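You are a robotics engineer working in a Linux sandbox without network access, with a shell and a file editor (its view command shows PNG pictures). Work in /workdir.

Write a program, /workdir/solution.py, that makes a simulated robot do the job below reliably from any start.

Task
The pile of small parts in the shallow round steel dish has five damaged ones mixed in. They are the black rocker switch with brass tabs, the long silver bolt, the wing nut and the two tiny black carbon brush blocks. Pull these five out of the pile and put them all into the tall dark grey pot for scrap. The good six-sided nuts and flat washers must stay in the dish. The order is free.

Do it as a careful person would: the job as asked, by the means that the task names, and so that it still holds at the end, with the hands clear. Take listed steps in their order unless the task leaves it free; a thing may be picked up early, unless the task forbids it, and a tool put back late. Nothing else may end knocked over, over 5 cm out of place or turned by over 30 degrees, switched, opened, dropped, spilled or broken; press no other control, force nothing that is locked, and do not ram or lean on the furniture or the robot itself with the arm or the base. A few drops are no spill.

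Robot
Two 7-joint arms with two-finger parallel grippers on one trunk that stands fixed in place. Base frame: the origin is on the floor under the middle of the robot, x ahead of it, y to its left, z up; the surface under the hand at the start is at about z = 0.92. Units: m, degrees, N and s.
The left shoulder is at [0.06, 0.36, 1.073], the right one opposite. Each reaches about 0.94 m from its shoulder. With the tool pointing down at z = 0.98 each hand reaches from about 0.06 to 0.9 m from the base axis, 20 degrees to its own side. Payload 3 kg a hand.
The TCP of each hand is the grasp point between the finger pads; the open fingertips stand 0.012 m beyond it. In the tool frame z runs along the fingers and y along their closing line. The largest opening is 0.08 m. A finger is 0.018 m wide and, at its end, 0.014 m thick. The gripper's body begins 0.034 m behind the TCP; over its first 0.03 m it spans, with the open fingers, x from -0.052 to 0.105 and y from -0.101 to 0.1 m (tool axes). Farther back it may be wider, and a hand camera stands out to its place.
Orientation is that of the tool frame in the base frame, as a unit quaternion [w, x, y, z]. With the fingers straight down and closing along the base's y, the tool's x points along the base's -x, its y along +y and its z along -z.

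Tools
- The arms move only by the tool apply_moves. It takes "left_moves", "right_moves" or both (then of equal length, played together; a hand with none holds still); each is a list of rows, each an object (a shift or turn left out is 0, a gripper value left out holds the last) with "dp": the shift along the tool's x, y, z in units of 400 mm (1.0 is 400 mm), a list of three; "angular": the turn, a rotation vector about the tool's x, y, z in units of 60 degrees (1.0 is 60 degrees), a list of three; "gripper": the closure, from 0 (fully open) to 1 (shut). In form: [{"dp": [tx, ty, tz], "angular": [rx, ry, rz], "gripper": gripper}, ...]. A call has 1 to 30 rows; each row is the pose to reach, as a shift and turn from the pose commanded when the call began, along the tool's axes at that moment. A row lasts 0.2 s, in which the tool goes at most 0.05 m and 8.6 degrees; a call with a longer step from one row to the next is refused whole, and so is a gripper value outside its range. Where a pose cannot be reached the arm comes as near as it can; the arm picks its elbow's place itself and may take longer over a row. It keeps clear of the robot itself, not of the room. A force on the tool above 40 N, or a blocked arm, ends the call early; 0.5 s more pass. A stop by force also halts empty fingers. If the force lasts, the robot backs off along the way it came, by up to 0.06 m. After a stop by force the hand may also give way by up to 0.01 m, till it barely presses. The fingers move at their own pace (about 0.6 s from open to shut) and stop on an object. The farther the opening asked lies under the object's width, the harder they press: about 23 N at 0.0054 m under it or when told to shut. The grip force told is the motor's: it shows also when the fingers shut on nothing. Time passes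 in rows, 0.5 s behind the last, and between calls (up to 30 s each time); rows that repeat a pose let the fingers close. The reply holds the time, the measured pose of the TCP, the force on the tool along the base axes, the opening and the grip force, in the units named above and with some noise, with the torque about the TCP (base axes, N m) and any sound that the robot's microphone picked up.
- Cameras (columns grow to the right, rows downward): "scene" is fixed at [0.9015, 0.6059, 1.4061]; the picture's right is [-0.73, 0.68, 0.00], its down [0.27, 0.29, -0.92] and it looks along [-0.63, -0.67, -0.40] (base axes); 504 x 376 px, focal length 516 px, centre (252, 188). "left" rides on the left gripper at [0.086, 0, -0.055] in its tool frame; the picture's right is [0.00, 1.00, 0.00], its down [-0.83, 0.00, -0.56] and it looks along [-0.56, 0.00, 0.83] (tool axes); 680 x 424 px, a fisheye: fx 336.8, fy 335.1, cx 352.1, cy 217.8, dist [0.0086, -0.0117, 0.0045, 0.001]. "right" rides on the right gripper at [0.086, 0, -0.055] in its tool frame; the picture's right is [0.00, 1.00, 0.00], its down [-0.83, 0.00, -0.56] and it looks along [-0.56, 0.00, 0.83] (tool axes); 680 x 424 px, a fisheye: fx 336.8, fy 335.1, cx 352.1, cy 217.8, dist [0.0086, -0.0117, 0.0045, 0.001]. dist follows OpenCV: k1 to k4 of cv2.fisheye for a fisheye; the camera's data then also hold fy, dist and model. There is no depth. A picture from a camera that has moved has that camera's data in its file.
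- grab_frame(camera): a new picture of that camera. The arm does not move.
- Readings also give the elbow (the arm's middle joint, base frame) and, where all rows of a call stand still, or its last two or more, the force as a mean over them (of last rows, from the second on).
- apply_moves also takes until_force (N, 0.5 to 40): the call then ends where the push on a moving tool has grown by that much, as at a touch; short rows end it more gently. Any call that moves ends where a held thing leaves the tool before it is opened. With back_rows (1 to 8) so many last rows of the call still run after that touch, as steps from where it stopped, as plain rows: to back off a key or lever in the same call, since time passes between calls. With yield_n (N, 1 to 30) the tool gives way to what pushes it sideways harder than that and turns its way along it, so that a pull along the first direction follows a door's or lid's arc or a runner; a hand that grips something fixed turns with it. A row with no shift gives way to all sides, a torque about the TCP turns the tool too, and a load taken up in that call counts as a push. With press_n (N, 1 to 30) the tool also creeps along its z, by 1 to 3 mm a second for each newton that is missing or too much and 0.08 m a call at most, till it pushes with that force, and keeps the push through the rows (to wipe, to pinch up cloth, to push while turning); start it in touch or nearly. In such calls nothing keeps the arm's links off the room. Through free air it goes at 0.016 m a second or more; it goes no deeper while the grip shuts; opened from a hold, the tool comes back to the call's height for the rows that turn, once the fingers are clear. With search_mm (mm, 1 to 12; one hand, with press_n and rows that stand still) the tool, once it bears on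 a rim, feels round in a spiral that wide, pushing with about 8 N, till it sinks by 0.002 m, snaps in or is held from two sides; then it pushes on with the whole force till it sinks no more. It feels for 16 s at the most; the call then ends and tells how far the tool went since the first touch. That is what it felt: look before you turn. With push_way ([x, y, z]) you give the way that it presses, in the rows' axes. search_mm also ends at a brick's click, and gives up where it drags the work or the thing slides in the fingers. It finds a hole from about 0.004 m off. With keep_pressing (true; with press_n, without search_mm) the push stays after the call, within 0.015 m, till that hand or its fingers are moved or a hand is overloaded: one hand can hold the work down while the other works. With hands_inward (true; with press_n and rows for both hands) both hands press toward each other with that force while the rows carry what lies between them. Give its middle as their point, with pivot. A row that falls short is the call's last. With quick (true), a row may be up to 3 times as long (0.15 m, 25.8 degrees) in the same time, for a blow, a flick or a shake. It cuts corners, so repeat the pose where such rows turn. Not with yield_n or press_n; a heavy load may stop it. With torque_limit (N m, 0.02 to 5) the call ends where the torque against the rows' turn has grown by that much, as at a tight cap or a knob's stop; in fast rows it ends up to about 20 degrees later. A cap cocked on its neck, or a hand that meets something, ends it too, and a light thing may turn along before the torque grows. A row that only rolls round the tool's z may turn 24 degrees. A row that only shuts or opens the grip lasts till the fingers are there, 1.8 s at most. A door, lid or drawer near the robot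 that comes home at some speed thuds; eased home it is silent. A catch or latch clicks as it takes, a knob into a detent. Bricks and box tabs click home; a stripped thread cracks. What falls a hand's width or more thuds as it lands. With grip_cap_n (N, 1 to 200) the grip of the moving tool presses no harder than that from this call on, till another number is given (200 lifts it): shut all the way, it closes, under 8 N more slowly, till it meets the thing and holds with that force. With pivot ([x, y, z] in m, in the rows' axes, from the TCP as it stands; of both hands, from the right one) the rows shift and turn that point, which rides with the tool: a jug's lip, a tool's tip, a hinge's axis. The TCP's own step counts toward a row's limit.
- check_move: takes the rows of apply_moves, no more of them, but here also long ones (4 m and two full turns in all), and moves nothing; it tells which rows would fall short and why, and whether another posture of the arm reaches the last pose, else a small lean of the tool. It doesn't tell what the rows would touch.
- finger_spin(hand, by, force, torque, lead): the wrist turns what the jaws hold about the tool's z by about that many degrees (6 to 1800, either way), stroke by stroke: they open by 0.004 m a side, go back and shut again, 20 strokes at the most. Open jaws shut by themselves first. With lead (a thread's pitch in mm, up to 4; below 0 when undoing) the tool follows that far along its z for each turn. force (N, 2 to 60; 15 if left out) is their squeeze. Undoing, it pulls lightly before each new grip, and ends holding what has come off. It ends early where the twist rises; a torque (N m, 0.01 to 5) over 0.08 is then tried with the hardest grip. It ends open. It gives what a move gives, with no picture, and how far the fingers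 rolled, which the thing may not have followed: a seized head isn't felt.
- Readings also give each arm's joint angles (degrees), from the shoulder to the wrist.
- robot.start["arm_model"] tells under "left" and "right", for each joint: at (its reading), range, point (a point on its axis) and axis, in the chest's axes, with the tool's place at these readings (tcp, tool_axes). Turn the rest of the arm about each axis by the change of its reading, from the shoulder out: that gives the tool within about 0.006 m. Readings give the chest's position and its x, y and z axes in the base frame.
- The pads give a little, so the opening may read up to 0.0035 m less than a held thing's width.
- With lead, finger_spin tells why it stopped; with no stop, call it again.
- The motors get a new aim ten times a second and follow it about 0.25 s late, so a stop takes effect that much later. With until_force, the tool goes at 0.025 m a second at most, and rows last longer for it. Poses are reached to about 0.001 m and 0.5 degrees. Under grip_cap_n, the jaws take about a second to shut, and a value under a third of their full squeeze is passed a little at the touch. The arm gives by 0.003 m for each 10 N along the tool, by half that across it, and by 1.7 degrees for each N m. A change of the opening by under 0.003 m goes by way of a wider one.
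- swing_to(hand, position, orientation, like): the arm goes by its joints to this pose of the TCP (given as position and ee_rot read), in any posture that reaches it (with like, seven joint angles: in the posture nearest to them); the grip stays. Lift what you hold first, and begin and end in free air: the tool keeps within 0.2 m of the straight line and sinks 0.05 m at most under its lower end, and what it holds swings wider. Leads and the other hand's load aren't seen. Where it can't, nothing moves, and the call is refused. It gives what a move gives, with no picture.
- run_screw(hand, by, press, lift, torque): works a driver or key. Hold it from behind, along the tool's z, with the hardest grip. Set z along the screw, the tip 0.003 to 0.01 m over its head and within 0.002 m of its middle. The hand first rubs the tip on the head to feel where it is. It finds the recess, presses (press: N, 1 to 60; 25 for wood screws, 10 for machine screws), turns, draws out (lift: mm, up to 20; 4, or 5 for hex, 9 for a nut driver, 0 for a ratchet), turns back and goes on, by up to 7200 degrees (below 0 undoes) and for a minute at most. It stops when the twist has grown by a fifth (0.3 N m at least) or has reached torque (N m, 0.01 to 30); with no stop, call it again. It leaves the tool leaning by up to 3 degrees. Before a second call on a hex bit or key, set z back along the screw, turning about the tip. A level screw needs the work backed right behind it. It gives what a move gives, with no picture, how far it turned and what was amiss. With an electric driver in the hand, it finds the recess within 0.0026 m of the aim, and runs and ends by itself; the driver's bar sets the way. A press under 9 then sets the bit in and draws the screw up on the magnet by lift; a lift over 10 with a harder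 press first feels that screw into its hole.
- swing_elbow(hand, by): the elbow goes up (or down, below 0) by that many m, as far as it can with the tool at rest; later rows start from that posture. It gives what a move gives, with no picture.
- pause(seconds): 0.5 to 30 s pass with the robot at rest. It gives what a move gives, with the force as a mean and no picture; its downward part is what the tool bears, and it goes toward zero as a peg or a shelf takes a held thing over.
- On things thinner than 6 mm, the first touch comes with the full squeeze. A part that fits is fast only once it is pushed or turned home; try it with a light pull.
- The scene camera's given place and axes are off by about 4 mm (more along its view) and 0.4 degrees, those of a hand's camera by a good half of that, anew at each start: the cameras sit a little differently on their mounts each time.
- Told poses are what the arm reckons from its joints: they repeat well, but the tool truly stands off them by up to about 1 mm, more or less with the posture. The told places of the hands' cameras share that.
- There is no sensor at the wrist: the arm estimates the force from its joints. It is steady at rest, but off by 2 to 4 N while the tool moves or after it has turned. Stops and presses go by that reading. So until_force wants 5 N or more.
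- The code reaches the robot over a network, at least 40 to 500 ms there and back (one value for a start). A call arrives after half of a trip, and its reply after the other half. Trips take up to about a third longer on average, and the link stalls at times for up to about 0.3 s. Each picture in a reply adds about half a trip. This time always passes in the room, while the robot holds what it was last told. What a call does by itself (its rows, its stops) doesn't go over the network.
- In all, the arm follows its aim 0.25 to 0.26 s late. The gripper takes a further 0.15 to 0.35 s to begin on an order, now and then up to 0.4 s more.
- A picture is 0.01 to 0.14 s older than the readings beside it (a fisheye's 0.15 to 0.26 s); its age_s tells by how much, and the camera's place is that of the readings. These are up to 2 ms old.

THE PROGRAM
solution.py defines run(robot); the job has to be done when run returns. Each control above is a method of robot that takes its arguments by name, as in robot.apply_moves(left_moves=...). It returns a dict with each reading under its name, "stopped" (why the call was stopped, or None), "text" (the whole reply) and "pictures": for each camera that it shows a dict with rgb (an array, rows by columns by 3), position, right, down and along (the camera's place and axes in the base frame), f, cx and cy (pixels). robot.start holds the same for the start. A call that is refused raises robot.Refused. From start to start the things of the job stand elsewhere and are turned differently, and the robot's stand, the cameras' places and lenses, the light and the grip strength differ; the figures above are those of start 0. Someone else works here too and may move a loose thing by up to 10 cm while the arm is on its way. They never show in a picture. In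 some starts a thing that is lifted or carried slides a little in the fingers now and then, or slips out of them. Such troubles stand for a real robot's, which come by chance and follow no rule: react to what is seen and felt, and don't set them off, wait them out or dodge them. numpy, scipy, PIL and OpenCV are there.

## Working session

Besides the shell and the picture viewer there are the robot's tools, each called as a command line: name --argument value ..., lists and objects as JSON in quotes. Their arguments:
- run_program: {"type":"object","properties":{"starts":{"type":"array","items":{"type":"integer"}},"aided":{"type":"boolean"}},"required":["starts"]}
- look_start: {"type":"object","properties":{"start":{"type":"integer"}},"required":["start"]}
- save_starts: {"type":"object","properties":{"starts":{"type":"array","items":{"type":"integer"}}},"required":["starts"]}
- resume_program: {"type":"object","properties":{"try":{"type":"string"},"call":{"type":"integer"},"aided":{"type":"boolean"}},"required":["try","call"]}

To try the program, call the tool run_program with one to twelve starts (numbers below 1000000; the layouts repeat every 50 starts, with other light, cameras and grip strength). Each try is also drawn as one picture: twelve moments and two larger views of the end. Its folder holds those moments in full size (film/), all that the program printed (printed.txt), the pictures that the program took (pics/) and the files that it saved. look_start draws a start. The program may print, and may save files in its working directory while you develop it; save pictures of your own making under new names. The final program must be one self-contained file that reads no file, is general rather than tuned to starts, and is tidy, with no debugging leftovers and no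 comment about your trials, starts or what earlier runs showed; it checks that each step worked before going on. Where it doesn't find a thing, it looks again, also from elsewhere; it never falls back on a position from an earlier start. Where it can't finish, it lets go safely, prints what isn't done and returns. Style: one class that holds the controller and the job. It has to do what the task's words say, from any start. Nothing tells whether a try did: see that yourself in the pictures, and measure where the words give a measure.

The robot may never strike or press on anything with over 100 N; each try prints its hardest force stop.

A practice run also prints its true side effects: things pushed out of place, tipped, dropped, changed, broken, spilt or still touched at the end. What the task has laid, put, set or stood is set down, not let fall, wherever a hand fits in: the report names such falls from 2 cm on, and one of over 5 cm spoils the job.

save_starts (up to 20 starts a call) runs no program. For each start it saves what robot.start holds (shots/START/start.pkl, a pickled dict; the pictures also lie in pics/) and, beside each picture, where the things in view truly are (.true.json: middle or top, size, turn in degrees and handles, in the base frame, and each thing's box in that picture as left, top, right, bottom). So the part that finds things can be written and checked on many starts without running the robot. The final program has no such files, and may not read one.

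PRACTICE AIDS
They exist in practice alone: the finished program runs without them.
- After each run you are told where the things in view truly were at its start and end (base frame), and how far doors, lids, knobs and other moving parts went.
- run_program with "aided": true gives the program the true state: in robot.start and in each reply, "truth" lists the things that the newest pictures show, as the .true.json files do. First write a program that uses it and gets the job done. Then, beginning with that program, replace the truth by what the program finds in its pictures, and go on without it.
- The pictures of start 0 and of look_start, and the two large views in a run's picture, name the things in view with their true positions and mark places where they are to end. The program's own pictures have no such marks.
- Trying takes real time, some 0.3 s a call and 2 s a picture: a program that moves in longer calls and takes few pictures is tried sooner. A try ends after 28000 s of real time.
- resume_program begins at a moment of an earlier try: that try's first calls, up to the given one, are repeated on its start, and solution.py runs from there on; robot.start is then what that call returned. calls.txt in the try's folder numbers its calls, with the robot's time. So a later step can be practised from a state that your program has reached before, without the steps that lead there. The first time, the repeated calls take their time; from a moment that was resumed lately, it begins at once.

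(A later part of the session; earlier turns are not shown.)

```bash
cd /workdir; ls; wc -l *.py; cat eye.py
```

```text
base.py
cal.py
cal005.pkl
cal006.pkl
cam.py
collect.py
data
dev.py
dims.json
ev.py
eye.py
fitdim.py
found.pkl
layouts.npy
m1.py
m2.py
mk.py
models.pkl
ov.py
pics
runs
shots
show.py
solution.py
start0
tl.py
truth.py
v
   56 base.py
   58 cal.py
   39 cam.py
  106 collect.py
   25 dev.py
   27 ev.py
  443 eye.py
   39 fitdim.py
   25 m1.py
   11 m2.py
   22 mk.py
   11 ov.py
    9 show.py
   71 solution.py
    5 tl.py
   13 truth.py
  960 total
import itertools
import cv2
import numpy as np
from scipy.optimize import least_squares
from scipy.spatial.transform import Rotation

BENCH = 920.0

def unit(v):
    return v / np.linalg.norm(v, axis=-1, keepdims=True)

def camera(picture, mount):
    axes = np.array([picture['right'], picture['down'], picture['along']], float)
    return np.array(picture['position']) * 1000 + mount[:3] @ axes, Rotation.from_rotvec(mount[3:]).as_matrix() @ axes

def top_down(picture, mount, centre, half, cell):
    origin, axes = camera(picture, mount)
    steps = np.arange(-half, half, cell, dtype=np.float32)
    x, y = np.meshgrid(centre[0] + steps, centre[1] + steps, indexing='ij')
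    ray = (np.stack([x, y, np.full_like(x, centre[2])], -1) - origin) @ axes.T
    side = np.hypot(ray[..., 0], ray[..., 1]) + 1e-9
    angle = np.arctan2(side, ray[..., 2])
    bent = angle * np.polyval([*picture['dist'][::-1], 1], angle ** 2) / side
    u = (picture['f'] * bent * ray[..., 0] + picture['cx']).astype(np.float32)
    v = (picture['fy'] * bent * ray[..., 1] + picture['cy']).astype(np.float32)
    rows, columns = picture['rgb'].shape[:2]
    seen = (u > 2) & (u < columns - 3) & (v > 2) & (v < rows - 3)
    return cv2.remap(picture['rgb'].astype(np.float32), u, v, cv2.INTER_CUBIC, borderMode=cv2.BORDER_REPLICATE), seen, v

def calibrate(pictures, dish, verbose=False):
    half, patch, slack = 190, 20, 10
    grain = []
    for picture in pictures:
        image, seen, v = top_down(picture, np.zeros(6), [*dish, BENCH], half, 1.0)
        grey = np.log(image.mean(-1).clip(0) + 10)
        seen = (seen & (v < 295)).astype(np.uint8)
        cv2.circle(seen, (half, half), 85, 0, -1)
        grain.append((cv2.GaussianBlur(grey, (0, 0), 1) - cv2.GaussianBlur(grey, (0, 0), 5),
                      cv2.erode(seen, np.ones((2 * patch + 1,) * 2))))
    pairs, spots = [], []
    far = patch + slack
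    for (i, (a, in_a)), (j, (b, in_b)) in itertools.combinations(enumerate(grain), 2):
        for r, c in itertools.product(range(far, 2 * half - far, 20), repeat=2):
            if not (in_a[r, c] and in_b[r, c]):
                continue
            fit = cv2.matchTemplate(b[r - far:r + far + 1, c - far:c + far + 1],
                                    a[r - patch:r + patch + 1, c - patch:c + patch + 1], cv2.TM_CCOEFF_NORMED)
            y, x = np.unravel_index(fit.argmax(), fit.shape)
            if fit[y, x] < 0.5 or not (0 < y < 2 * slack and 0 < x < 2 * slack):
                continue
            before, after = fit[[y - 1, y], [x, x - 1]], fit[[y + 1, y], [x, x + 1]]
            sharpness = 2 * fit[y, x] - before - after
            if sharpness.min() > 0.02:
                spot = np.array([r, c]) - half + np.array(dish)
                pairs.append((i, j))
                spots.append([[*spot, BENCH], [*(spot + [y, x] + (after - before) / 2 / sharpness - slack), BENCH]])
    pairs = np.array(pairs)
    origin, axes = (np.array(a)[pairs] for a in zip(*(camera(p, np.zeros(6)) for p in pictures)))
    rays = np.einsum('nkij,nkj->nki', axes, np.array(spots) - origin)

    def misfit(mount):
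        start = origin + mount[:3] @ axes
        way = np.einsum('nki,nkij->nkj', rays @ Rotation.from_rotvec(mount[3:]).as_matrix(), axes)
        hit = start[..., :2] + way[..., :2] * (BENCH - start[..., 2:]) / way[..., 2:]
        gap = (hit[:, 0] - hit[:, 1]).ravel() / 0.4
        return np.r_[np.sign(gap) * np.sqrt(2 * np.log1p(gap ** 2 / 2)) * 0.5, mount[:3] / 2.5, mount[3:] / 0.004]
    r = least_squares(misfit, np.zeros(6), x_scale=[1, 1, 1, .005, .005, .005])
    if verbose:
        cov = np.linalg.inv(r.jac.T @ r.jac)
        print(len(pairs), np.bincount(pairs.ravel()), r.x[:3].round(2), np.degrees(r.x[3:]).round(2), 'sd', np.sqrt(np.diag(cov))[:3].round(2), 'res', (np.median(np.abs(r.fun[:-6])) * .8).round(2))
    return r.x


from types import SimpleNamespace
from scipy.spatial import ConvexHull

PLAIN, BLACK, BRASS, RED, THREAD = range(5)
F = np.float32


def box(x, y, z):
    return np.array(list(itertools.product(x, y, z)), float)


def turned(profile, sides=24):
    angle = np.arange(sides) * 2 * np.pi / sides
    return np.array([[r * np.cos(a), r * np.sin(a), z] for r, z in profile for a in angle])


def brush(length, cap):
    bends = [[2.3, 0, length], [3.8, 0, cap[2] - 0.3], [6.5, 0, cap[2] + 1.2]]
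    return [(BLACK, box([-3.9, 3.9], [-3, 3], [0, length])), (BRASS, box([-1.7, 1.7], [-1.9, 1.9], [-1.5, 1.5]) + cap),
            *[(PLAIN, np.vstack([end + 0.6 * np.vstack([np.eye(3), -np.eye(3)]) for end in bends[i:i + 2]])) for i in (0, 1)]]


def ring(outer, sides, bore, height, top=None):
    return [(PLAIN, turned([(outer, 0), (top or outer, height)], sides)), (PLAIN, turned([(bore, -0.2), (bore, height + 0.2)], 16))]


def shapes():
    leaf = turned([(0.55, 0), (0.9, 0.25), (1, 0.55), (0.8, 0.85), (0.35, 1)], 8) * [3.6, 1.8, 18]
    wing = Rotation.from_euler('y', 42, degrees=True).apply(leaf) + [5.5, 0, 4]
    return {
        'switch': [(BLACK, box([-16, 16], [-8.7, 8.7], [0, 13.3])), (BRASS, box([-27, -15], [-3, 3], [9.1, 10])), (BRASS, box([15, 27], [-3, 3], [9.1, 10])),
                   (RED, np.vstack([box([-5.7], [-8, -12], [2, 11]), box([5.6], [-8, -13.7], [2, 11])]))],
        'long brush': brush(10, [8, 0, 13.2]),
        'short brush': brush(5.6, [8.4, 0, 13]),
        'bolt': [(PLAIN, turned([(9.8, 0), (9.8, 6.2)], 6)), (THREAD, turned([(4.7, 6), (4.7, 57)], 16))],
        'wing nut': ring(7.9, 16, 3.6, 8, top=6.3) + [(PLAIN, wing), (PLAIN, wing * [-1, 1, 1])],
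        'nut': ring(9.7, 6, 4.2, 7.7),
        'washer': ring(11.8, 24, 6.1, 1.6),
    }


def pick_evenly(weight, count):
    total = np.cumsum(weight)
    return np.searchsorted(total, (np.arange(count) * 0.618034 % 1 + 1e-6) * total[-1])


def build_model(solids, rng, only=None):
    corners = np.vstack([points for _, points in solids])
    middle = (corners.min(0) + corners.max(0)) / 2
    hulls = [ConvexHull(points - middle) for _, points in solids]
    edges, skin = [], []
    for (paint, _), hull in zip(solids, hulls):
        for face, (triangle, neighbours) in enumerate(zip(hull.simplices, hull.neighbors)):
            normal, vertex = hull.equations[face, :3], hull.points[triangle]
            area = np.linalg.norm(np.cross(vertex[1] - vertex[0], vertex[2] - vertex[0])) / 2
            for share in rng.dirichlet([1, 1, 1], int(area / 2 + rng.random())):
                skin.append([*share @ vertex, *normal, paint])
            for k, other in enumerate(neighbours):
                a, b = vertex[k - 1], vertex[k - 2]
                if other > face and normal @ hull.equations[other, :3] < 0.999:
                    length = np.linalg.norm(b - a)
                    count = int(length / 1.5) + 1
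                    for share in (np.arange(count) + 0.5) / count:
                        edges.append([*(a + share * (b - a)), *(b - a) / length, *normal, *hull.equations[other, :3], length / count, paint])
    edges, skin = np.array(edges, F), np.array(skin, F)
    skin = skin[rng.permutation(len(skin))[:600]]
    planes = [np.unique(hull.equations.round(3), axis=0).astype(F) for hull in hulls]
    points = np.vstack([edges[:, :3], skin[:, :3]])
    heights = [points @ p[:, :3].T + p[:, 3] + 0.1 for p in planes]
    paints = [p for p in np.unique(skin[:, 6]) if p != PLAIN]
    outline, patches = np.zeros((729, PAR.get('n', 96), 2, 3), F), np.zeros((729, 36, 3), F)
    coats = np.zeros((729, 36), int)
    for index, cell in enumerate(itertools.product(range(-4, 5), repeat=3)):
        if not 3.1 < np.linalg.norm(cell) < 4.9 or only is not None and index not in only:
            continue
        way = unit(np.array(cell) + [0.01, 0.02, 0.03]).astype(F)
        shown = np.ones(len(points), bool)
        for plane, height in zip(planes, heights):
            rate = plane[:, :3] @ way
            reach = -height / rate
            shown &= reach[:, rate > 0].min(1) < np.maximum(reach[:, rate < 0].max(1), 0)
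        one, two = edges[:, 6:9], edges[:, 9:12]
        weight = np.where((one @ way) * (two @ way) < 0, 1, 0.6 * ((one * two).sum(1) < 0.6))
        weight = weight * shown[:len(edges)] * edges[:, 12] * np.linalg.norm(np.cross(edges[:, 3:6], way), axis=1)
        chosen = edges[pick_evenly(weight, PAR.get('n', 96))]
        chosen[::2, :2] *= np.where((chosen[::2, 13:] == THREAD) & (np.abs(chosen[::2, 5:6]) > 0.9), PAR['glint'], 1)
        outline[index] = np.stack([chosen[:, :3], chosen[:, :3] + chosen[:, 3:6]], 1)
        if paints:
            weight = shown[len(edges):] * (skin[:, 3:6] @ way).clip(0) * (skin[:, 6] != PLAIN)
            for paint in paints:
                weight[skin[:, 6] == paint] /= weight[skin[:, 6] == paint].sum() + 1
            chosen = skin[pick_evenly(weight, 36)]
            patches[index], coats[index] = chosen[:, :3], chosen[:, 6]
    whole = ConvexHull(corners - middle)
    mass = sum(h.volume * h.points[h.vertices].mean(0) for h in hulls) / sum(h.volume for h in hulls)
    rests = []
    for triangle, plane in zip(whole.simplices, whole.equations):
        if np.linalg.solve((whole.points[triangle] - mass).T, plane[:3]).min() > -1e-6:
            rests.append(Rotation.align_vectors([[0, 0, -1]], [plane[:3]])[0])
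    rests = Rotation.concatenate(rests)
    lean = rng.normal(size=(6000, 3)) * [1, 1, 0] * rng.choice([0, 0, 0.15, 0.5], (6000, 1))
    turns = (Rotation.from_rotvec(rng.uniform(0, 2 * np.pi, (6000, 1)) * [0, 0, 1]) * Rotation.from_rotvec(lean)
             * rests[rng.integers(len(rests), size=6000)]).as_matrix().astype(F)
    feet = np.vstack([whole.points[whole.vertices], skin[:20, :3]]).astype(F)
    return SimpleNamespace(outline=outline, patches=patches if paints else None, coats=coats, rests=rests, turns=turns, feet=feet,
                           solids=[h.points for h in hulls], planes=planes, skin=skin[:, :3], size=np.linalg.norm(feet, axis=1).max(), mass=mass, middle=middle)


def ramp(value, low, high):
    return np.clip((value - low) / (high - low), 0, 1)


PAR = dict(glint=0.55, sig=1.1, tau=4.0, fine=1.2, coarse=3.5, wide=4, colour=0.5)


def make_view(picture, mount, centre, half, cell):
    image, seen, row = top_down(picture, mount, centre, half, cell)
    seen &= row < 305
    blur = lambda a, sigma: cv2.GaussianBlur(a, (0, 0), sigma)
    soft = blur(image, PAR['sig'])
    slope = (cv2.Sobel(soft, -1, 0, 1) + 1j * cv2.Sobel(soft, -1, 1, 0)) / 8
    tensor = (slope ** 2).mean(-1)
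    steep = np.sqrt(np.abs(tensor))
    across = np.sqrt(tensor) / (steep + 1e-6)
    rows, columns = np.indices(steep.shape, F)
    crest = seen.copy()
    for sign in (-1, 1):
        crest &= steep >= cv2.remap(steep, columns + sign * across.imag, rows + sign * across.real, cv2.INTER_LINEAR)
    sharp = (steep - 0.7 * blur(steep, PAR['wide'])).clip(0) / 0.4
    edge = -crest.astype(F) * sharp / (sharp + PAR['tau']) * across ** 2
    r, g, b = np.moveaxis(blur(image, 0.7).clip(0), -1, 0)
    grey = (r + g + b) / 3
    yellow = (g - b) / (g + 25)
    backdrop = cv2.medianBlur((yellow * 200 + 100).clip(0, 255).astype(np.uint8), 51) / 200 - 0.5
    brass, red = ramp(yellow - backdrop, 0.1, 0.28), ramp((r - g) / (r + 25), 0.25, 0.45)
    grain = blur(np.abs(image.mean(-1) - blur(image.mean(-1), 1.5)), 2.5)
    paint = np.stack([0 * r, ramp(grey, 150, 80) * (1 - brass) * (1 - red), brass, red, ramp(grain, 1.5, 7)], -1) * seen[..., None]
    view = SimpleNamespace(origin=camera(picture, mount)[0].astype(F), corner=np.subtract(centre[:2], half).astype(F), level=centre[2], cell=cell,
                           edge=edge.astype(np.complex64), paint=paint.astype(F), seen=seen, image=image)
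    spread(view)
    return view


def spread(view):
    view.maps = []
    for sigma in (PAR['coarse'], PAR['fine']):
        edge = cv2.GaussianBlur(view.edge.view(F).reshape(*view.edge.shape, 2), (0, 0), sigma) * F(2.5 * sigma)
        paint = np.stack([cv2.GaussianBlur(view.paint[..., k], (0, 0), sigma * 0.7) for k in range(5)], -1)
        view.maps.append((edge.view(np.complex64).ravel(), paint.ravel()))


def pixels(view, points):
    grow = (view.origin[2] - F(view.level)) / F(view.cell) / np.maximum(view.origin[2] - points[..., 2], F(5))
    shift = (view.origin[:2] - view.corner) / F(view.cell)
    return (points[..., 0] - view.origin[0]) * grow + shift[0], (points[..., 1] - view.origin[1]) * grow + shift[1]


def match(model, turn, place, views, level, count, parts=False):
    turn, place = turn.astype(F), place.astype(F)
    back = turn.transpose(0, 2, 1).copy()
    total = np.zeros((2, len(place)), F)
    for view in views:
        edge, paint = view.maps[level]
        size = len(view.edge)
        index = lambda u, v: (u + F(0.5)).astype(np.int32).clip(0, size - 1) * size + (v + F(0.5)).astype(np.int32).clip(0, size - 1)
        way = np.einsum('ni,nij->nj', unit(view.origin - place), turn)
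        cell = (way * 4 + 4.5).astype(int) @ [81, 9, 1]
        u, v = pixels(view, model.outline[cell, :count].reshape(len(place), -1, 3) @ back + place[:, None])
        du, dv = u[:, 1::2] - u[:, ::2], v[:, 1::2] - v[:, ::2]
        found = edge[index(u[:, ::2], v[:, ::2])]
        total[0] += ((found.real * (du * du - dv * dv) + found.imag * 2 * du * dv) / (du * du + dv * dv + F(1e-6))).mean(1)
        if model.patches is not None:
            u, v = pixels(view, model.patches[cell, :count // 2] @ back + place[:, None])
            total[1] += paint[index(u, v) * 5 + model.coats[cell, :count // 2]].mean(1) - 0.8
    total /= len(views)
    return total if parts else total[0] + PAR['colour'] * total[1]


def ground(points, dish):
    radius = np.hypot(points[..., 0] - dish[0], points[..., 1] - dish[1])
    return np.where(radius < 75, 934 + ((radius - 62) * 3).clip(0, 27.5), BENCH)


def drop_at(model, spots, dish, rng):
    """Poses in which the part could have come to rest over these spots."""
    turn = model.turns[rng.integers(len(model.turns), size=len(spots))]
    feet = model.feet[::len(model.feet) // 20 + 1] @ turn.transpose(0, 2, 1).copy()
    height = (ground(feet[..., :2] + spots[:, None].astype(F), dish) - feet[..., 2]).max(1) + rng.choice([0, 0, 0, 2.5], len(spots))
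    return turn, np.column_stack([spots, height]).astype(F)


def climb(model, turn, place, views, level, count, steps, tries, rng, free=np.ones(6)):
    each = np.arange(len(place))
    for step in steps:
        kick = rng.normal(size=(len(place), tries, 6)) * step * free * (rng.random((len(place), tries, 6)) < 0.6)
        kick[:, 0] = 0
        turns = Rotation.from_rotvec(kick[..., 3:].reshape(-1, 3) * 1.6 / model.size).as_matrix().reshape(-1, tries, 3, 3) @ turn[:, None]
        places = place[:, None] + kick[..., :3]
        score = match(model, turns.reshape(-1, 3, 3), places.reshape(-1, 3), views, level, count).reshape(-1, tries)
        best = score.argmax(1)
        turn, place = turns[each, best], places[each, best]
    return turn, place, score[each, best]


def align(model, turn, place, views, count, spreads, free=np.ones(6)):
    """Slides every pose onto the nearest picture edges by damped least squares."""
    turn, place = turn.astype(F), place.astype(F)
    probes = np.arange(-3, 4, dtype=F)
    for sigma in spreads:
        normal = np.zeros((len(place), 7, 7), F)
        for view in views:
            size = len(view.edge)
            cell = (np.einsum('ni,nij->nj', unit(view.origin - place), turn) * 4 + 4.5).astype(int) @ [81, 9, 1]
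            arm = model.outline[cell, :count].reshape(len(place), -1, 3) @ turn.transpose(0, 2, 1).copy()
            point = arm + place[:, None]
            u, v = pixels(view, point)
            du, dv = u[:, 1::2] - u[:, ::2], v[:, 1::2] - v[:, ::2]
            length = np.sqrt(du * du + dv * dv) + F(1e-6)
            nu, nv = -dv / length, du / length
            offsets = (probes * F(0.7 * sigma))[:, None, None]
            found = view.maps[1][0][(u[:, ::2] + F(0.5) + offsets * nu).astype(np.int32).clip(0, size - 1) * size
                                    + (v[:, ::2] + F(0.5) + offsets * nv).astype(np.int32).clip(0, size - 1)]
            weight = (found.real * (nv * nv - nu * nu) - found.imag * (2 * nu * nv)).clip(0) ** 2 * np.exp(-probes ** 2 / 6)[:, None, None]
            total = weight.sum(0) + F(1e-6)
            gap = (weight * offsets).sum(0) / total * F(view.cell)
            away = point[:, ::2] - view.origin
            nz = -(nu * away[..., 0] + nv * away[..., 1]) / away[..., 2]
            x, y, z = np.moveaxis(arm[:, ::2] / F(model.size / 2), -1, 0)
            rows = np.stack([nu, nv, nz, y * nz - z * nv, z * nu - x * nz, x * nv - y * nu, gap], 1) * np.sqrt(total / (total + F(0.25)))[:, None]
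            normal += rows @ rows.transpose(0, 2, 1)
        normal /= count * len(views)
        step = 1.4 * np.linalg.solve(normal[:, :6, :6] * np.outer(free, free) + 0.002 * np.eye(6), normal[:, :6, 6:] * free[:, None])[..., 0]
        turn = (Rotation.from_rotvec(step[:, 3:] / (model.size / 2)).as_matrix() @ turn).astype(F)
        place = (place + step[:, :3]).astype(F)
    return turn, place, match(model, turn, place, views, 1, count)


def best_apart(turn, place, score, count, crowd):
    """The best poses, but no more than a few of them on any one spot."""
    order = np.argsort(-score)[:count * 30]
    free, kept = np.full(len(order), crowd), []
    for i, spot in enumerate(place[order]):
        if free[i] > 0 and len(kept) < count:
            kept.append(order[i])
            free -= np.abs(place[order, :2] - spot[:2]).max(1) < 5
    return turn[kept], place[kept], score[kept]


def search(model, views, centre, radius, dish, count, rng):
    spots = radius * np.sqrt(rng.random(count)) * np.exp(2j * np.pi * rng.random(count))
    spots = np.column_stack([spots.real, spots.imag]) + centre[:2]
    pool = []
    for keep, crowd in ((200, 8), (50, 4), (250, 32)):
        for chunk in np.array_split(spots, count // 2000 + 1):
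            turn, place = drop_at(model, chunk, dish, rng)
            score = match(model, turn, place, views[::2], 0, 20)
            good = np.argsort(-score)[:len(chunk) // 6]
            pool.append((turn[good], place[good], score[good] + match(model, turn[good], place[good], views[1::2], 0, 28)))
        turn, place, _ = best_apart(*map(np.concatenate, zip(*pool)), keep, crowd)
        spots = place[rng.integers(len(place), size=count), :2] + rng.normal(size=(count, 2)) * (1.5 + model.size / 12)
    turn, place, _ = climb(model, turn, place, views, 0, 24, [2, 1.5, 1], 10, rng)
    turn, place, _ = best_apart(*align(model, turn, place, views, 32, [4, 4, 3, 3, 2]), 40, 5)
    turn, place, _ = best_apart(*align(model, turn, place, views, 64, [3, 2, 2, 1.5]), 12, 1)
    shake = rng.normal(size=(len(place) * 8, 6)) * (np.arange(len(place) * 8) % 8 > 0)[:, None] * 1.3
    turn = Rotation.from_rotvec(shake[:, 3:] * 1.6 / model.size).as_matrix() @ turn.repeat(8, 0)
    turn, place, _ = best_apart(*align(model, turn, place.repeat(8, 0) + shake[:, :3], views, 48, [3, 3, 2, 2, 1.5]), 14, 2)
    turn, place, score = align(model, turn, place, views, 96, [1.5, 1.5, 1, 1, 1])
    return turn, place, score


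def implausible(part, dish):
    feet = part.model.feet @ part.turn.T + part.place
    gap = (feet[:, 2] - np.minimum(ground(feet, dish), ground(part.place, dish) + 4)).min()
    doubt = 0.03 * max(0, -gap - 2) + 0.012 * max(0, gap - 3)
    if part.kind in ('nut', 'washer'):
        doubt += 0.008 * max(0, feet[:, 2].max() - min(ground(part.place, dish), 934) - 10)
    return doubt


def erase_dish(views, dish):
    for view in views:
        rows, columns = np.indices(view.edge.shape)
        for inner, outer, height in ((61.3, 64.8, 934), (71.5, 76.5, 961)):
            (u, v), (far, _) = (pixels(view, np.array([dish[0] + dx, dish[1], height])) for dx in (0, 1))
            offset = (rows - u + 1j * (columns - v) + 1e-6) / (far - u)
            band = (np.abs(offset) > inner) & (np.abs(offset) < outer)
            along = (view.edge * np.conj(offset) ** 2).real < -0.6 * np.abs(view.edge * offset ** 2)
            view.edge[band & along] = 0
            view.paint[band, THREAD] *= 0.4
        spread(view)


def erase_part(views, part):
    model = part.model
    for view in views:
        cell = (unit(view.origin - part.place) @ part.turn * 4 + 4.5).astype(int) @ [81, 9, 1]
        point, tip = np.moveaxis(model.outline[cell], 1, 0)
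        draw = lambda points: np.stack(pixels(view, points @ part.turn.T + part.place)[::-1], -1).round().astype(np.int32)
        reach = (tip - point) * model.size / 14
        lines, body = np.zeros((2, *view.edge.shape), np.uint8)
        cv2.polylines(lines, draw(np.stack([point - reach, point + reach], 1)), False, 1, 4)
        for solid in model.solids:
            cv2.fillConvexPoly(body, cv2.convexHull(draw(solid)), 1)
        body = cv2.dilate(body, np.ones((5, 5))) > 0
        view.edge[lines > 0] = 0
        view.edge[body] *= 0.6
        view.paint[body, THREAD] *= 0.6
        if part.kind == 'switch' or 'brush' in part.kind:
            view.paint[body, BRASS:RED + 1] *= 0.2


def depth_inside(part, points):
    local = (points - part.place) @ part.turn
    return -np.min([(local @ p[:, :3].T + p[:, 3]).max(-1) for p in part.model.planes], 0)


def overlaps(a, b):
    if np.linalg.norm(a.place - b.place) > a.model.size + b.model.size:
        return False
    deep = 0.2 if 'washer' in (a.kind, b.kind) else 1.0
    share = max((depth_inside(one, two.model.skin[:200] @ two.turn.T + two.place) > deep).mean() for one, two in ((a, b), (b, a)))
    return share > 0.08 or np.linalg.norm(a.place - b.place) < 3.5 and a.kind == b.kind


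def settle(part, views, dish, rng):
    model = part.model
    downs = model.rests.inv().apply([0, 0, -1]) @ part.turn.T
    down = downs[downs[:, 2].argmin()]
    if down[2] < -np.cos(np.radians(14)):
        turn = Rotation.align_vectors([[0, 0, -1]], [down])[0].as_matrix() @ part.turn
        turn, place, score = align(model, turn[None], part.place[None], views, 96, [2, 1.5, 1.5, 1, 1, 1], np.array([1, 1, 1, 0, 0, 1]))
        feet = model.feet @ turn[0].T + place[0]
        if score[0] > part.score - 0.025 and abs((feet[:, 2] - ground(feet, dish)).min()) < 1.5:
            part.turn, part.place = turn[0], place[0]


SEEDS = {'switch': 25000, 'brush': 25000, 'bolt': 30000, 'wing nut': 40000, 'nut': 8000, 'washer': 4000}
SURE = {'switch': 0.2, 'brush': 0.24, 'bolt': 0.26, 'wing nut': 0.3, 'nut': 0.38, 'washer': 0.38}
LEAST = {'switch': 0.1, 'brush': 0.08, 'bolt': 0.13, 'wing nut': 0.16, 'nut': 0.24, 'washer': 0.22}
COUNT = {'switch': 1, 'brush': 2, 'bolt': 1, 'wing nut': 1, 'nut': 99, 'washer': 99}


def find_parts(models, views, centre, radius, dish, rng, log=None):
    erase_dish(views, dish)
    found = []
    wanted = lambda kind: sum(part.kind == kind for part in found) < COUNT[kind]
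    for bar in (SURE, LEAST):
        pool = []
        for name, model in models.items():
            kind = 'brush' if 'brush' in name else name
            if wanted(kind):
                pool += [SimpleNamespace(kind=kind, name=name, model=model, turn=t, place=p, score=s)
                         for t, p, s in zip(*search(model, views, centre, radius, dish, SEEDS[kind], rng))]
        for c in pool:
            c.doubt = implausible(c, dish)
        while True:
            pool = [c for c in pool if c.score - c.doubt > bar[c.kind] and wanted(c.kind) and not any(overlaps(c, part) for part in found)]
            if not pool:
                break
            best = max(pool, key=lambda c: c.score - c.doubt - SURE[c.kind] + (c.kind == 'switch'))
            settle(best, views, dish, rng)
            best.score -= best.doubt
            found.append(best)
            erase_part(views, best)
            for view in views:
                spread(view)
            pool = [c for c in pool if c is not best]
            for c in pool:
                c.score = match(c.model, c.turn[None], c.place[None], views, 1, 96)[0]
    return found
```

```bash
cd /workdir; cat base.py; echo ------; cat dev.py; echo ------; cat ev.py; echo -----; cat mk.py; echo ----; cat show.py
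```

```text
import numpy as np, pickle, time
from scipy.spatial.transform import Rotation as Rot
DOWN=np.array([[-1.,0,0],[0,1,0],[0,0,-1]])
def q2R(q): return Rot.from_quat([q[1],q[2],q[3],q[0]]).as_matrix()
def ori(yaw=0,pitch=0,roll=0):
    return Rot.from_euler('z',yaw,degrees=True).as_matrix()@DOWN@Rot.from_euler('y',pitch,degrees=True).as_matrix()@Rot.from_euler('x',roll,degrees=True).as_matrix()
class B:
    def __init__(s,robot):
        s.r=robot; s.last=robot.start; s.log=[]; s.loud=False; s.ref=np.array([0.52,-0.05,0.946])
        s.cmd={h:(np.array(robot.start[h+'_position']),q2R(robot.start[h+'_ee_rot'])) for h in ('left','right')}
    def go(s,h,p,R,g=None,step=0.04,ang=7,hold=0,**kw):
        p0,R0=s.cmd[h]; p=np.array(p,float)
        d=R0.T@(p-p0); w=Rot.from_matrix(R0.T@R).as_rotvec(degrees=True)
        n=int(max(1,np.ceil(np.linalg.norm(d)/step),np.ceil(np.linalg.norm(w)/ang)))
        rows=[]
        for i in list(range(1,n+1))+[n]*hold:
            r={'dp':list(d*i/n/0.4),'angular':list(w*i/n/60)}
            if g is not None: r['gripper']=g
            rows.append(r)
        if len(rows)>30:
            s.go(h,(p0+p)/2,R0@Rot.from_rotvec(w/2,degrees=True).as_matrix(),g,step,ang,**kw); return s.go(h,p,R,g,step,ang,hold,**kw)
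        s.last=s.r.apply_moves(**{h+'_moves':rows},**kw)
        pm=np.array(s.last[h+'_position']); Rm=q2R(s.last[h+'_ee_rot'])
        if s.loud: print('go',((pm-s.ref)*1000).round(1),'err',((pm-p)*1000).round(1),s.last['stopped'],'F',s.last[h+'_ft_force'],'op',s.last[h+'_opening'],s.last[h+'_grip_force'],[l for l in s.last['text'].split('\n') if 'sound' in l])
        s.cmd[h]=(pm,Rm)
        return s.last
    def snap(s,c):
        r=s.r.grab_frame(camera=c); s.log.append(r); return r
    def save(s,n='log.pkl'): pickle.dump(s.log,open(n,'wb'))
    def tru(s,cam='scene',names=('dish',),ref=(0.52,-0.05,0.934)):
        r=s.r.grab_frame(camera=cam)
        print('   ',' | '.join('%s %s %s %s'%(t['name'][:10],np.round((np.array(t['centre'])-ref)*1000).astype(int).tolist(),t.get('yaw',t.get('now')),t.get('tilt','')) for t in sorted(r['truth'],key=lambda t:t['name']) if any(n in t['name'] for n in names)))
        return r
    def P(s,x,y,h): return s.ref+np.array([x,y,h])/1000+[0,0,0.0003]
    def drop(s,pot,R,op):
        p,_=s.cmd['left']; l=s.loud; s.loud=False
        s.go('left',[p[0],p[1],1.06],R); s.snap('left')
        s.go('left',[pot[0],pot[1],1.06],R)
        s.loud=True
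        s.go('left',[pot[0],pot[1],0.984],R,step=0.02)
        s.tru('left',names=('bolt','wing','switch','carbon brush'))
        s.go('left',[pot[0],pot[1],0.984],R,g=1-op/80,hold=3)
        s.loud=False
        s.go('left',[pot[0],pot[1],1.06],R)
        s.go('left',[0.52,-0.05,1.06],R); s.loud=l
        s.tru('left',names=('nut','washer','dish','switch','carbon brush','bolt'))
    def pick(s,path,R,op,cap=None):
        s.loud=False
        s.go('left',s.P(path[0][0],path[0][1],60),R,g=1-op/80,hold=2)
        s.go('left',s.P(*path[0]),R,step=0.02); s.loud=True
        for q in path[1:]: s.go('left',s.P(*q),R,step=0.003,hold=1)
        s.snap('left')
        kw={'grip_cap_n':cap} if cap else {}
        s.go('left',s.P(*path[-1]),R,g=1,hold=4,**kw)
        s.snap('left')
        s.go('left',s.P(path[-1][0],path[-1][1],40),R,step=0.008)
------
import pickle,glob,time,sys
from eye import *
import eye
from cam import grid,save
np.set_printoptions(suppress=True,precision=2,linewidth=200)
NAMES={'switch':'spare switch','long brush':'used carbon brush','short brush':'worn carbon brush','bolt':'bolt','wing nut':'wing nut','nut':'nut','washer':'washer'}
def data(n,half=90,cell=0.4):
    D=pickle.load(open(f'data/{n}.pkl','rb'))
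    D['dish']=np.array([t for t in D['truth'] if 'dish' in t['name']][0]['centre'])*1000
    D['centre']=[*D['dish'][:2],940] if 'bench' not in n else [*D['at'][:2],926]
    D['views']=[make_view(p,D['mount'],D['centre'],half,cell) for p in D['pics']]
    return D
def truths(D,k): return np.array([t['centre'] for t in D['truth'] if t['name']==NAMES[k]]).reshape(-1,3)*1000
def draw(views,items,zoom=1.3,crop=None):
    ims=[]
    for v in views:
        im=cv2.resize(v.image.clip(0,255).astype(np.uint8),None,fx=zoom,fy=zoom,interpolation=cv2.INTER_CUBIC)
        for j,(m,R,p) in enumerate(items):
            cell=(unit(v.origin-p)@R*4+4.5).astype(int)@[81,9,1]
            u,w=pixels(v,m.outline[cell,:,0]@R.T+p)
            for a,b in zip(u,w): cv2.circle(im,(int(round((b+.5)*zoom-.5)),int(round((a+.5)*zoom-.5))),1 if zoom<3 else 1,[(0,255,0),(255,0,255),(0,255,255),(255,128,0),(60,60,255)][j%5],-1)
        if crop is not None:
            u,w=pixels(v,crop[0]); h=int(crop[1]/v.cell*zoom); im=cv2.getRectSubPix(im,(2*h,2*h),(float(w*zoom),float(u*zoom)))
        ims.append(im)
    return ims
------
from dev import *
from multiprocessing import Pool
cv2.setNumThreads(1)
rng=np.random.default_rng(0)
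M={k:build_model(s,rng) for k,s in shapes().items()}
def one(n):
    t=time.time(); D=data(n); rng=np.random.default_rng(1)
    found=find_parts(M,D['views'],D['centre'],70,D['dish'],rng)
    out=[];used=set()
    for k in COUNT:
        T=truths(D,k) if k!='brush' else np.vstack([truths(D,'long brush'),truths(D,'short brush')]); T=T[np.linalg.norm(T[:,:2]-D['centre'][:2],axis=1)<78]; P=[p for p in found if p.kind==k]; hit=set(); o=[]
        for p in P:
            c=p.place+(p.turn@[0,2.3,0] if k=='switch' else 0)
            d=np.linalg.norm((T-c)*[1,1,.5],axis=1) if len(T) else [99]
            if min(d)<4.5:
                hit.add(int(np.argmin(d)))
                if k not in('nut','washer') or p.score<.33: o.append('%d%s'%(p.score*100,'/%.1f'%min(d) if min(d)>2 else ''))
            else: o.append('FALSE%d'%(p.score*100))
        o+=['MISS']*(len(T)-len(hit))
        if o: out.append(k.replace(' nut','')+' '+','.join(o))
    return n+' %ds: '%(time.time()-t)+' | '.join(out),[(p.name,p.turn,p.place,p.score) for p in found]
if __name__=='__main__':
    names=sorted(set(f[5:-4] for pat in sys.argv[1:] for f in glob.glob(f'data/{pat}.pkl')))
    res={}
    with Pool(2) as P:
        for n,(line,f) in zip(names,P.imap(one,names)): print(line,flush=True); res[n]=f
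    pickle.dump(res,open('found.pkl','wb'))
-----
import pickle,glob,time,os
from eye import *
os.makedirs('data',exist_ok=True)
for f in sorted(glob.glob('runs/01[23]_start*/log.pkl')+glob.glob('runs/009_start*/log.pkl')):
    L=pickle.load(open(f,'rb')); name=f.split('/')[1].replace('_start','_')
    P=lambda r:r['pictures']['left']
    tr={t['name']:t for r in L if r['tag'] in('mid','s0') for t in r['truth']}
    d=np.array(tr['steel parts dish']['centre'][:2])*1000
    t=time.time(); print(name,end=' ')
    m=calibrate([P(r) for r in L if r['tag'] in(('s0',) if name in('012_18','013_21','012_14','009_5') else ('mid','s0'))],d,name in('012_18','013_21','012_14','009_5'))
    groups=[];prev=None
    for r in L:
        if r['tag'][0] in 'sb' and r['tag']!='start' or r['tag']=='odd':
            if r['tag']!=prev: groups.append([])
            groups[-1].append(r)
        prev=r['tag']
    for k,g in enumerate(groups):
        T=[]
        for r in g[::-1]:
            for t in r['truth']:
                if 'size' in t and not any(t['name']==o['name'] and (t['name'] not in('nut','washer') or np.linalg.norm(np.subtract(t['centre'],o['centre']))<.004) for o in T): T.append(t)
        pickle.dump(dict(mount=m,pics=[P(r) for r in g],truth=T,at=np.array(g[0]['state']['left_position'])*1000),open(f'data/{name}_{k}{g[0]["tag"]}.pkl','wb'))
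----
from dev import *
rng=np.random.default_rng(0)
M={k:build_model(s,rng) for k,s in shapes().items()}
res=pickle.load(open('found.pkl','rb')); ims=[]
for n in sys.argv[1:]:
    D=data(n); V=D['views']; V=V[::2] if len(V)>4 else V[:3]
    for im in draw(V,[(M[k],R,p) for k,R,p,s in res[n]],1.35): ims.append(im[55:-55,55:-55])
    print(n,[(k,np.round(p[:2]-D['centre'][:2]).astype(int).tolist(),round(float(s),2)) for k,R,p,s in res[n] if k not in('nut','washer')],'true',[(truths(D,k)[:,:2]-D['centre'][:2]).round().tolist() for k in('long brush','short brush')])
save('v/a.png',grid(ims,3))
```

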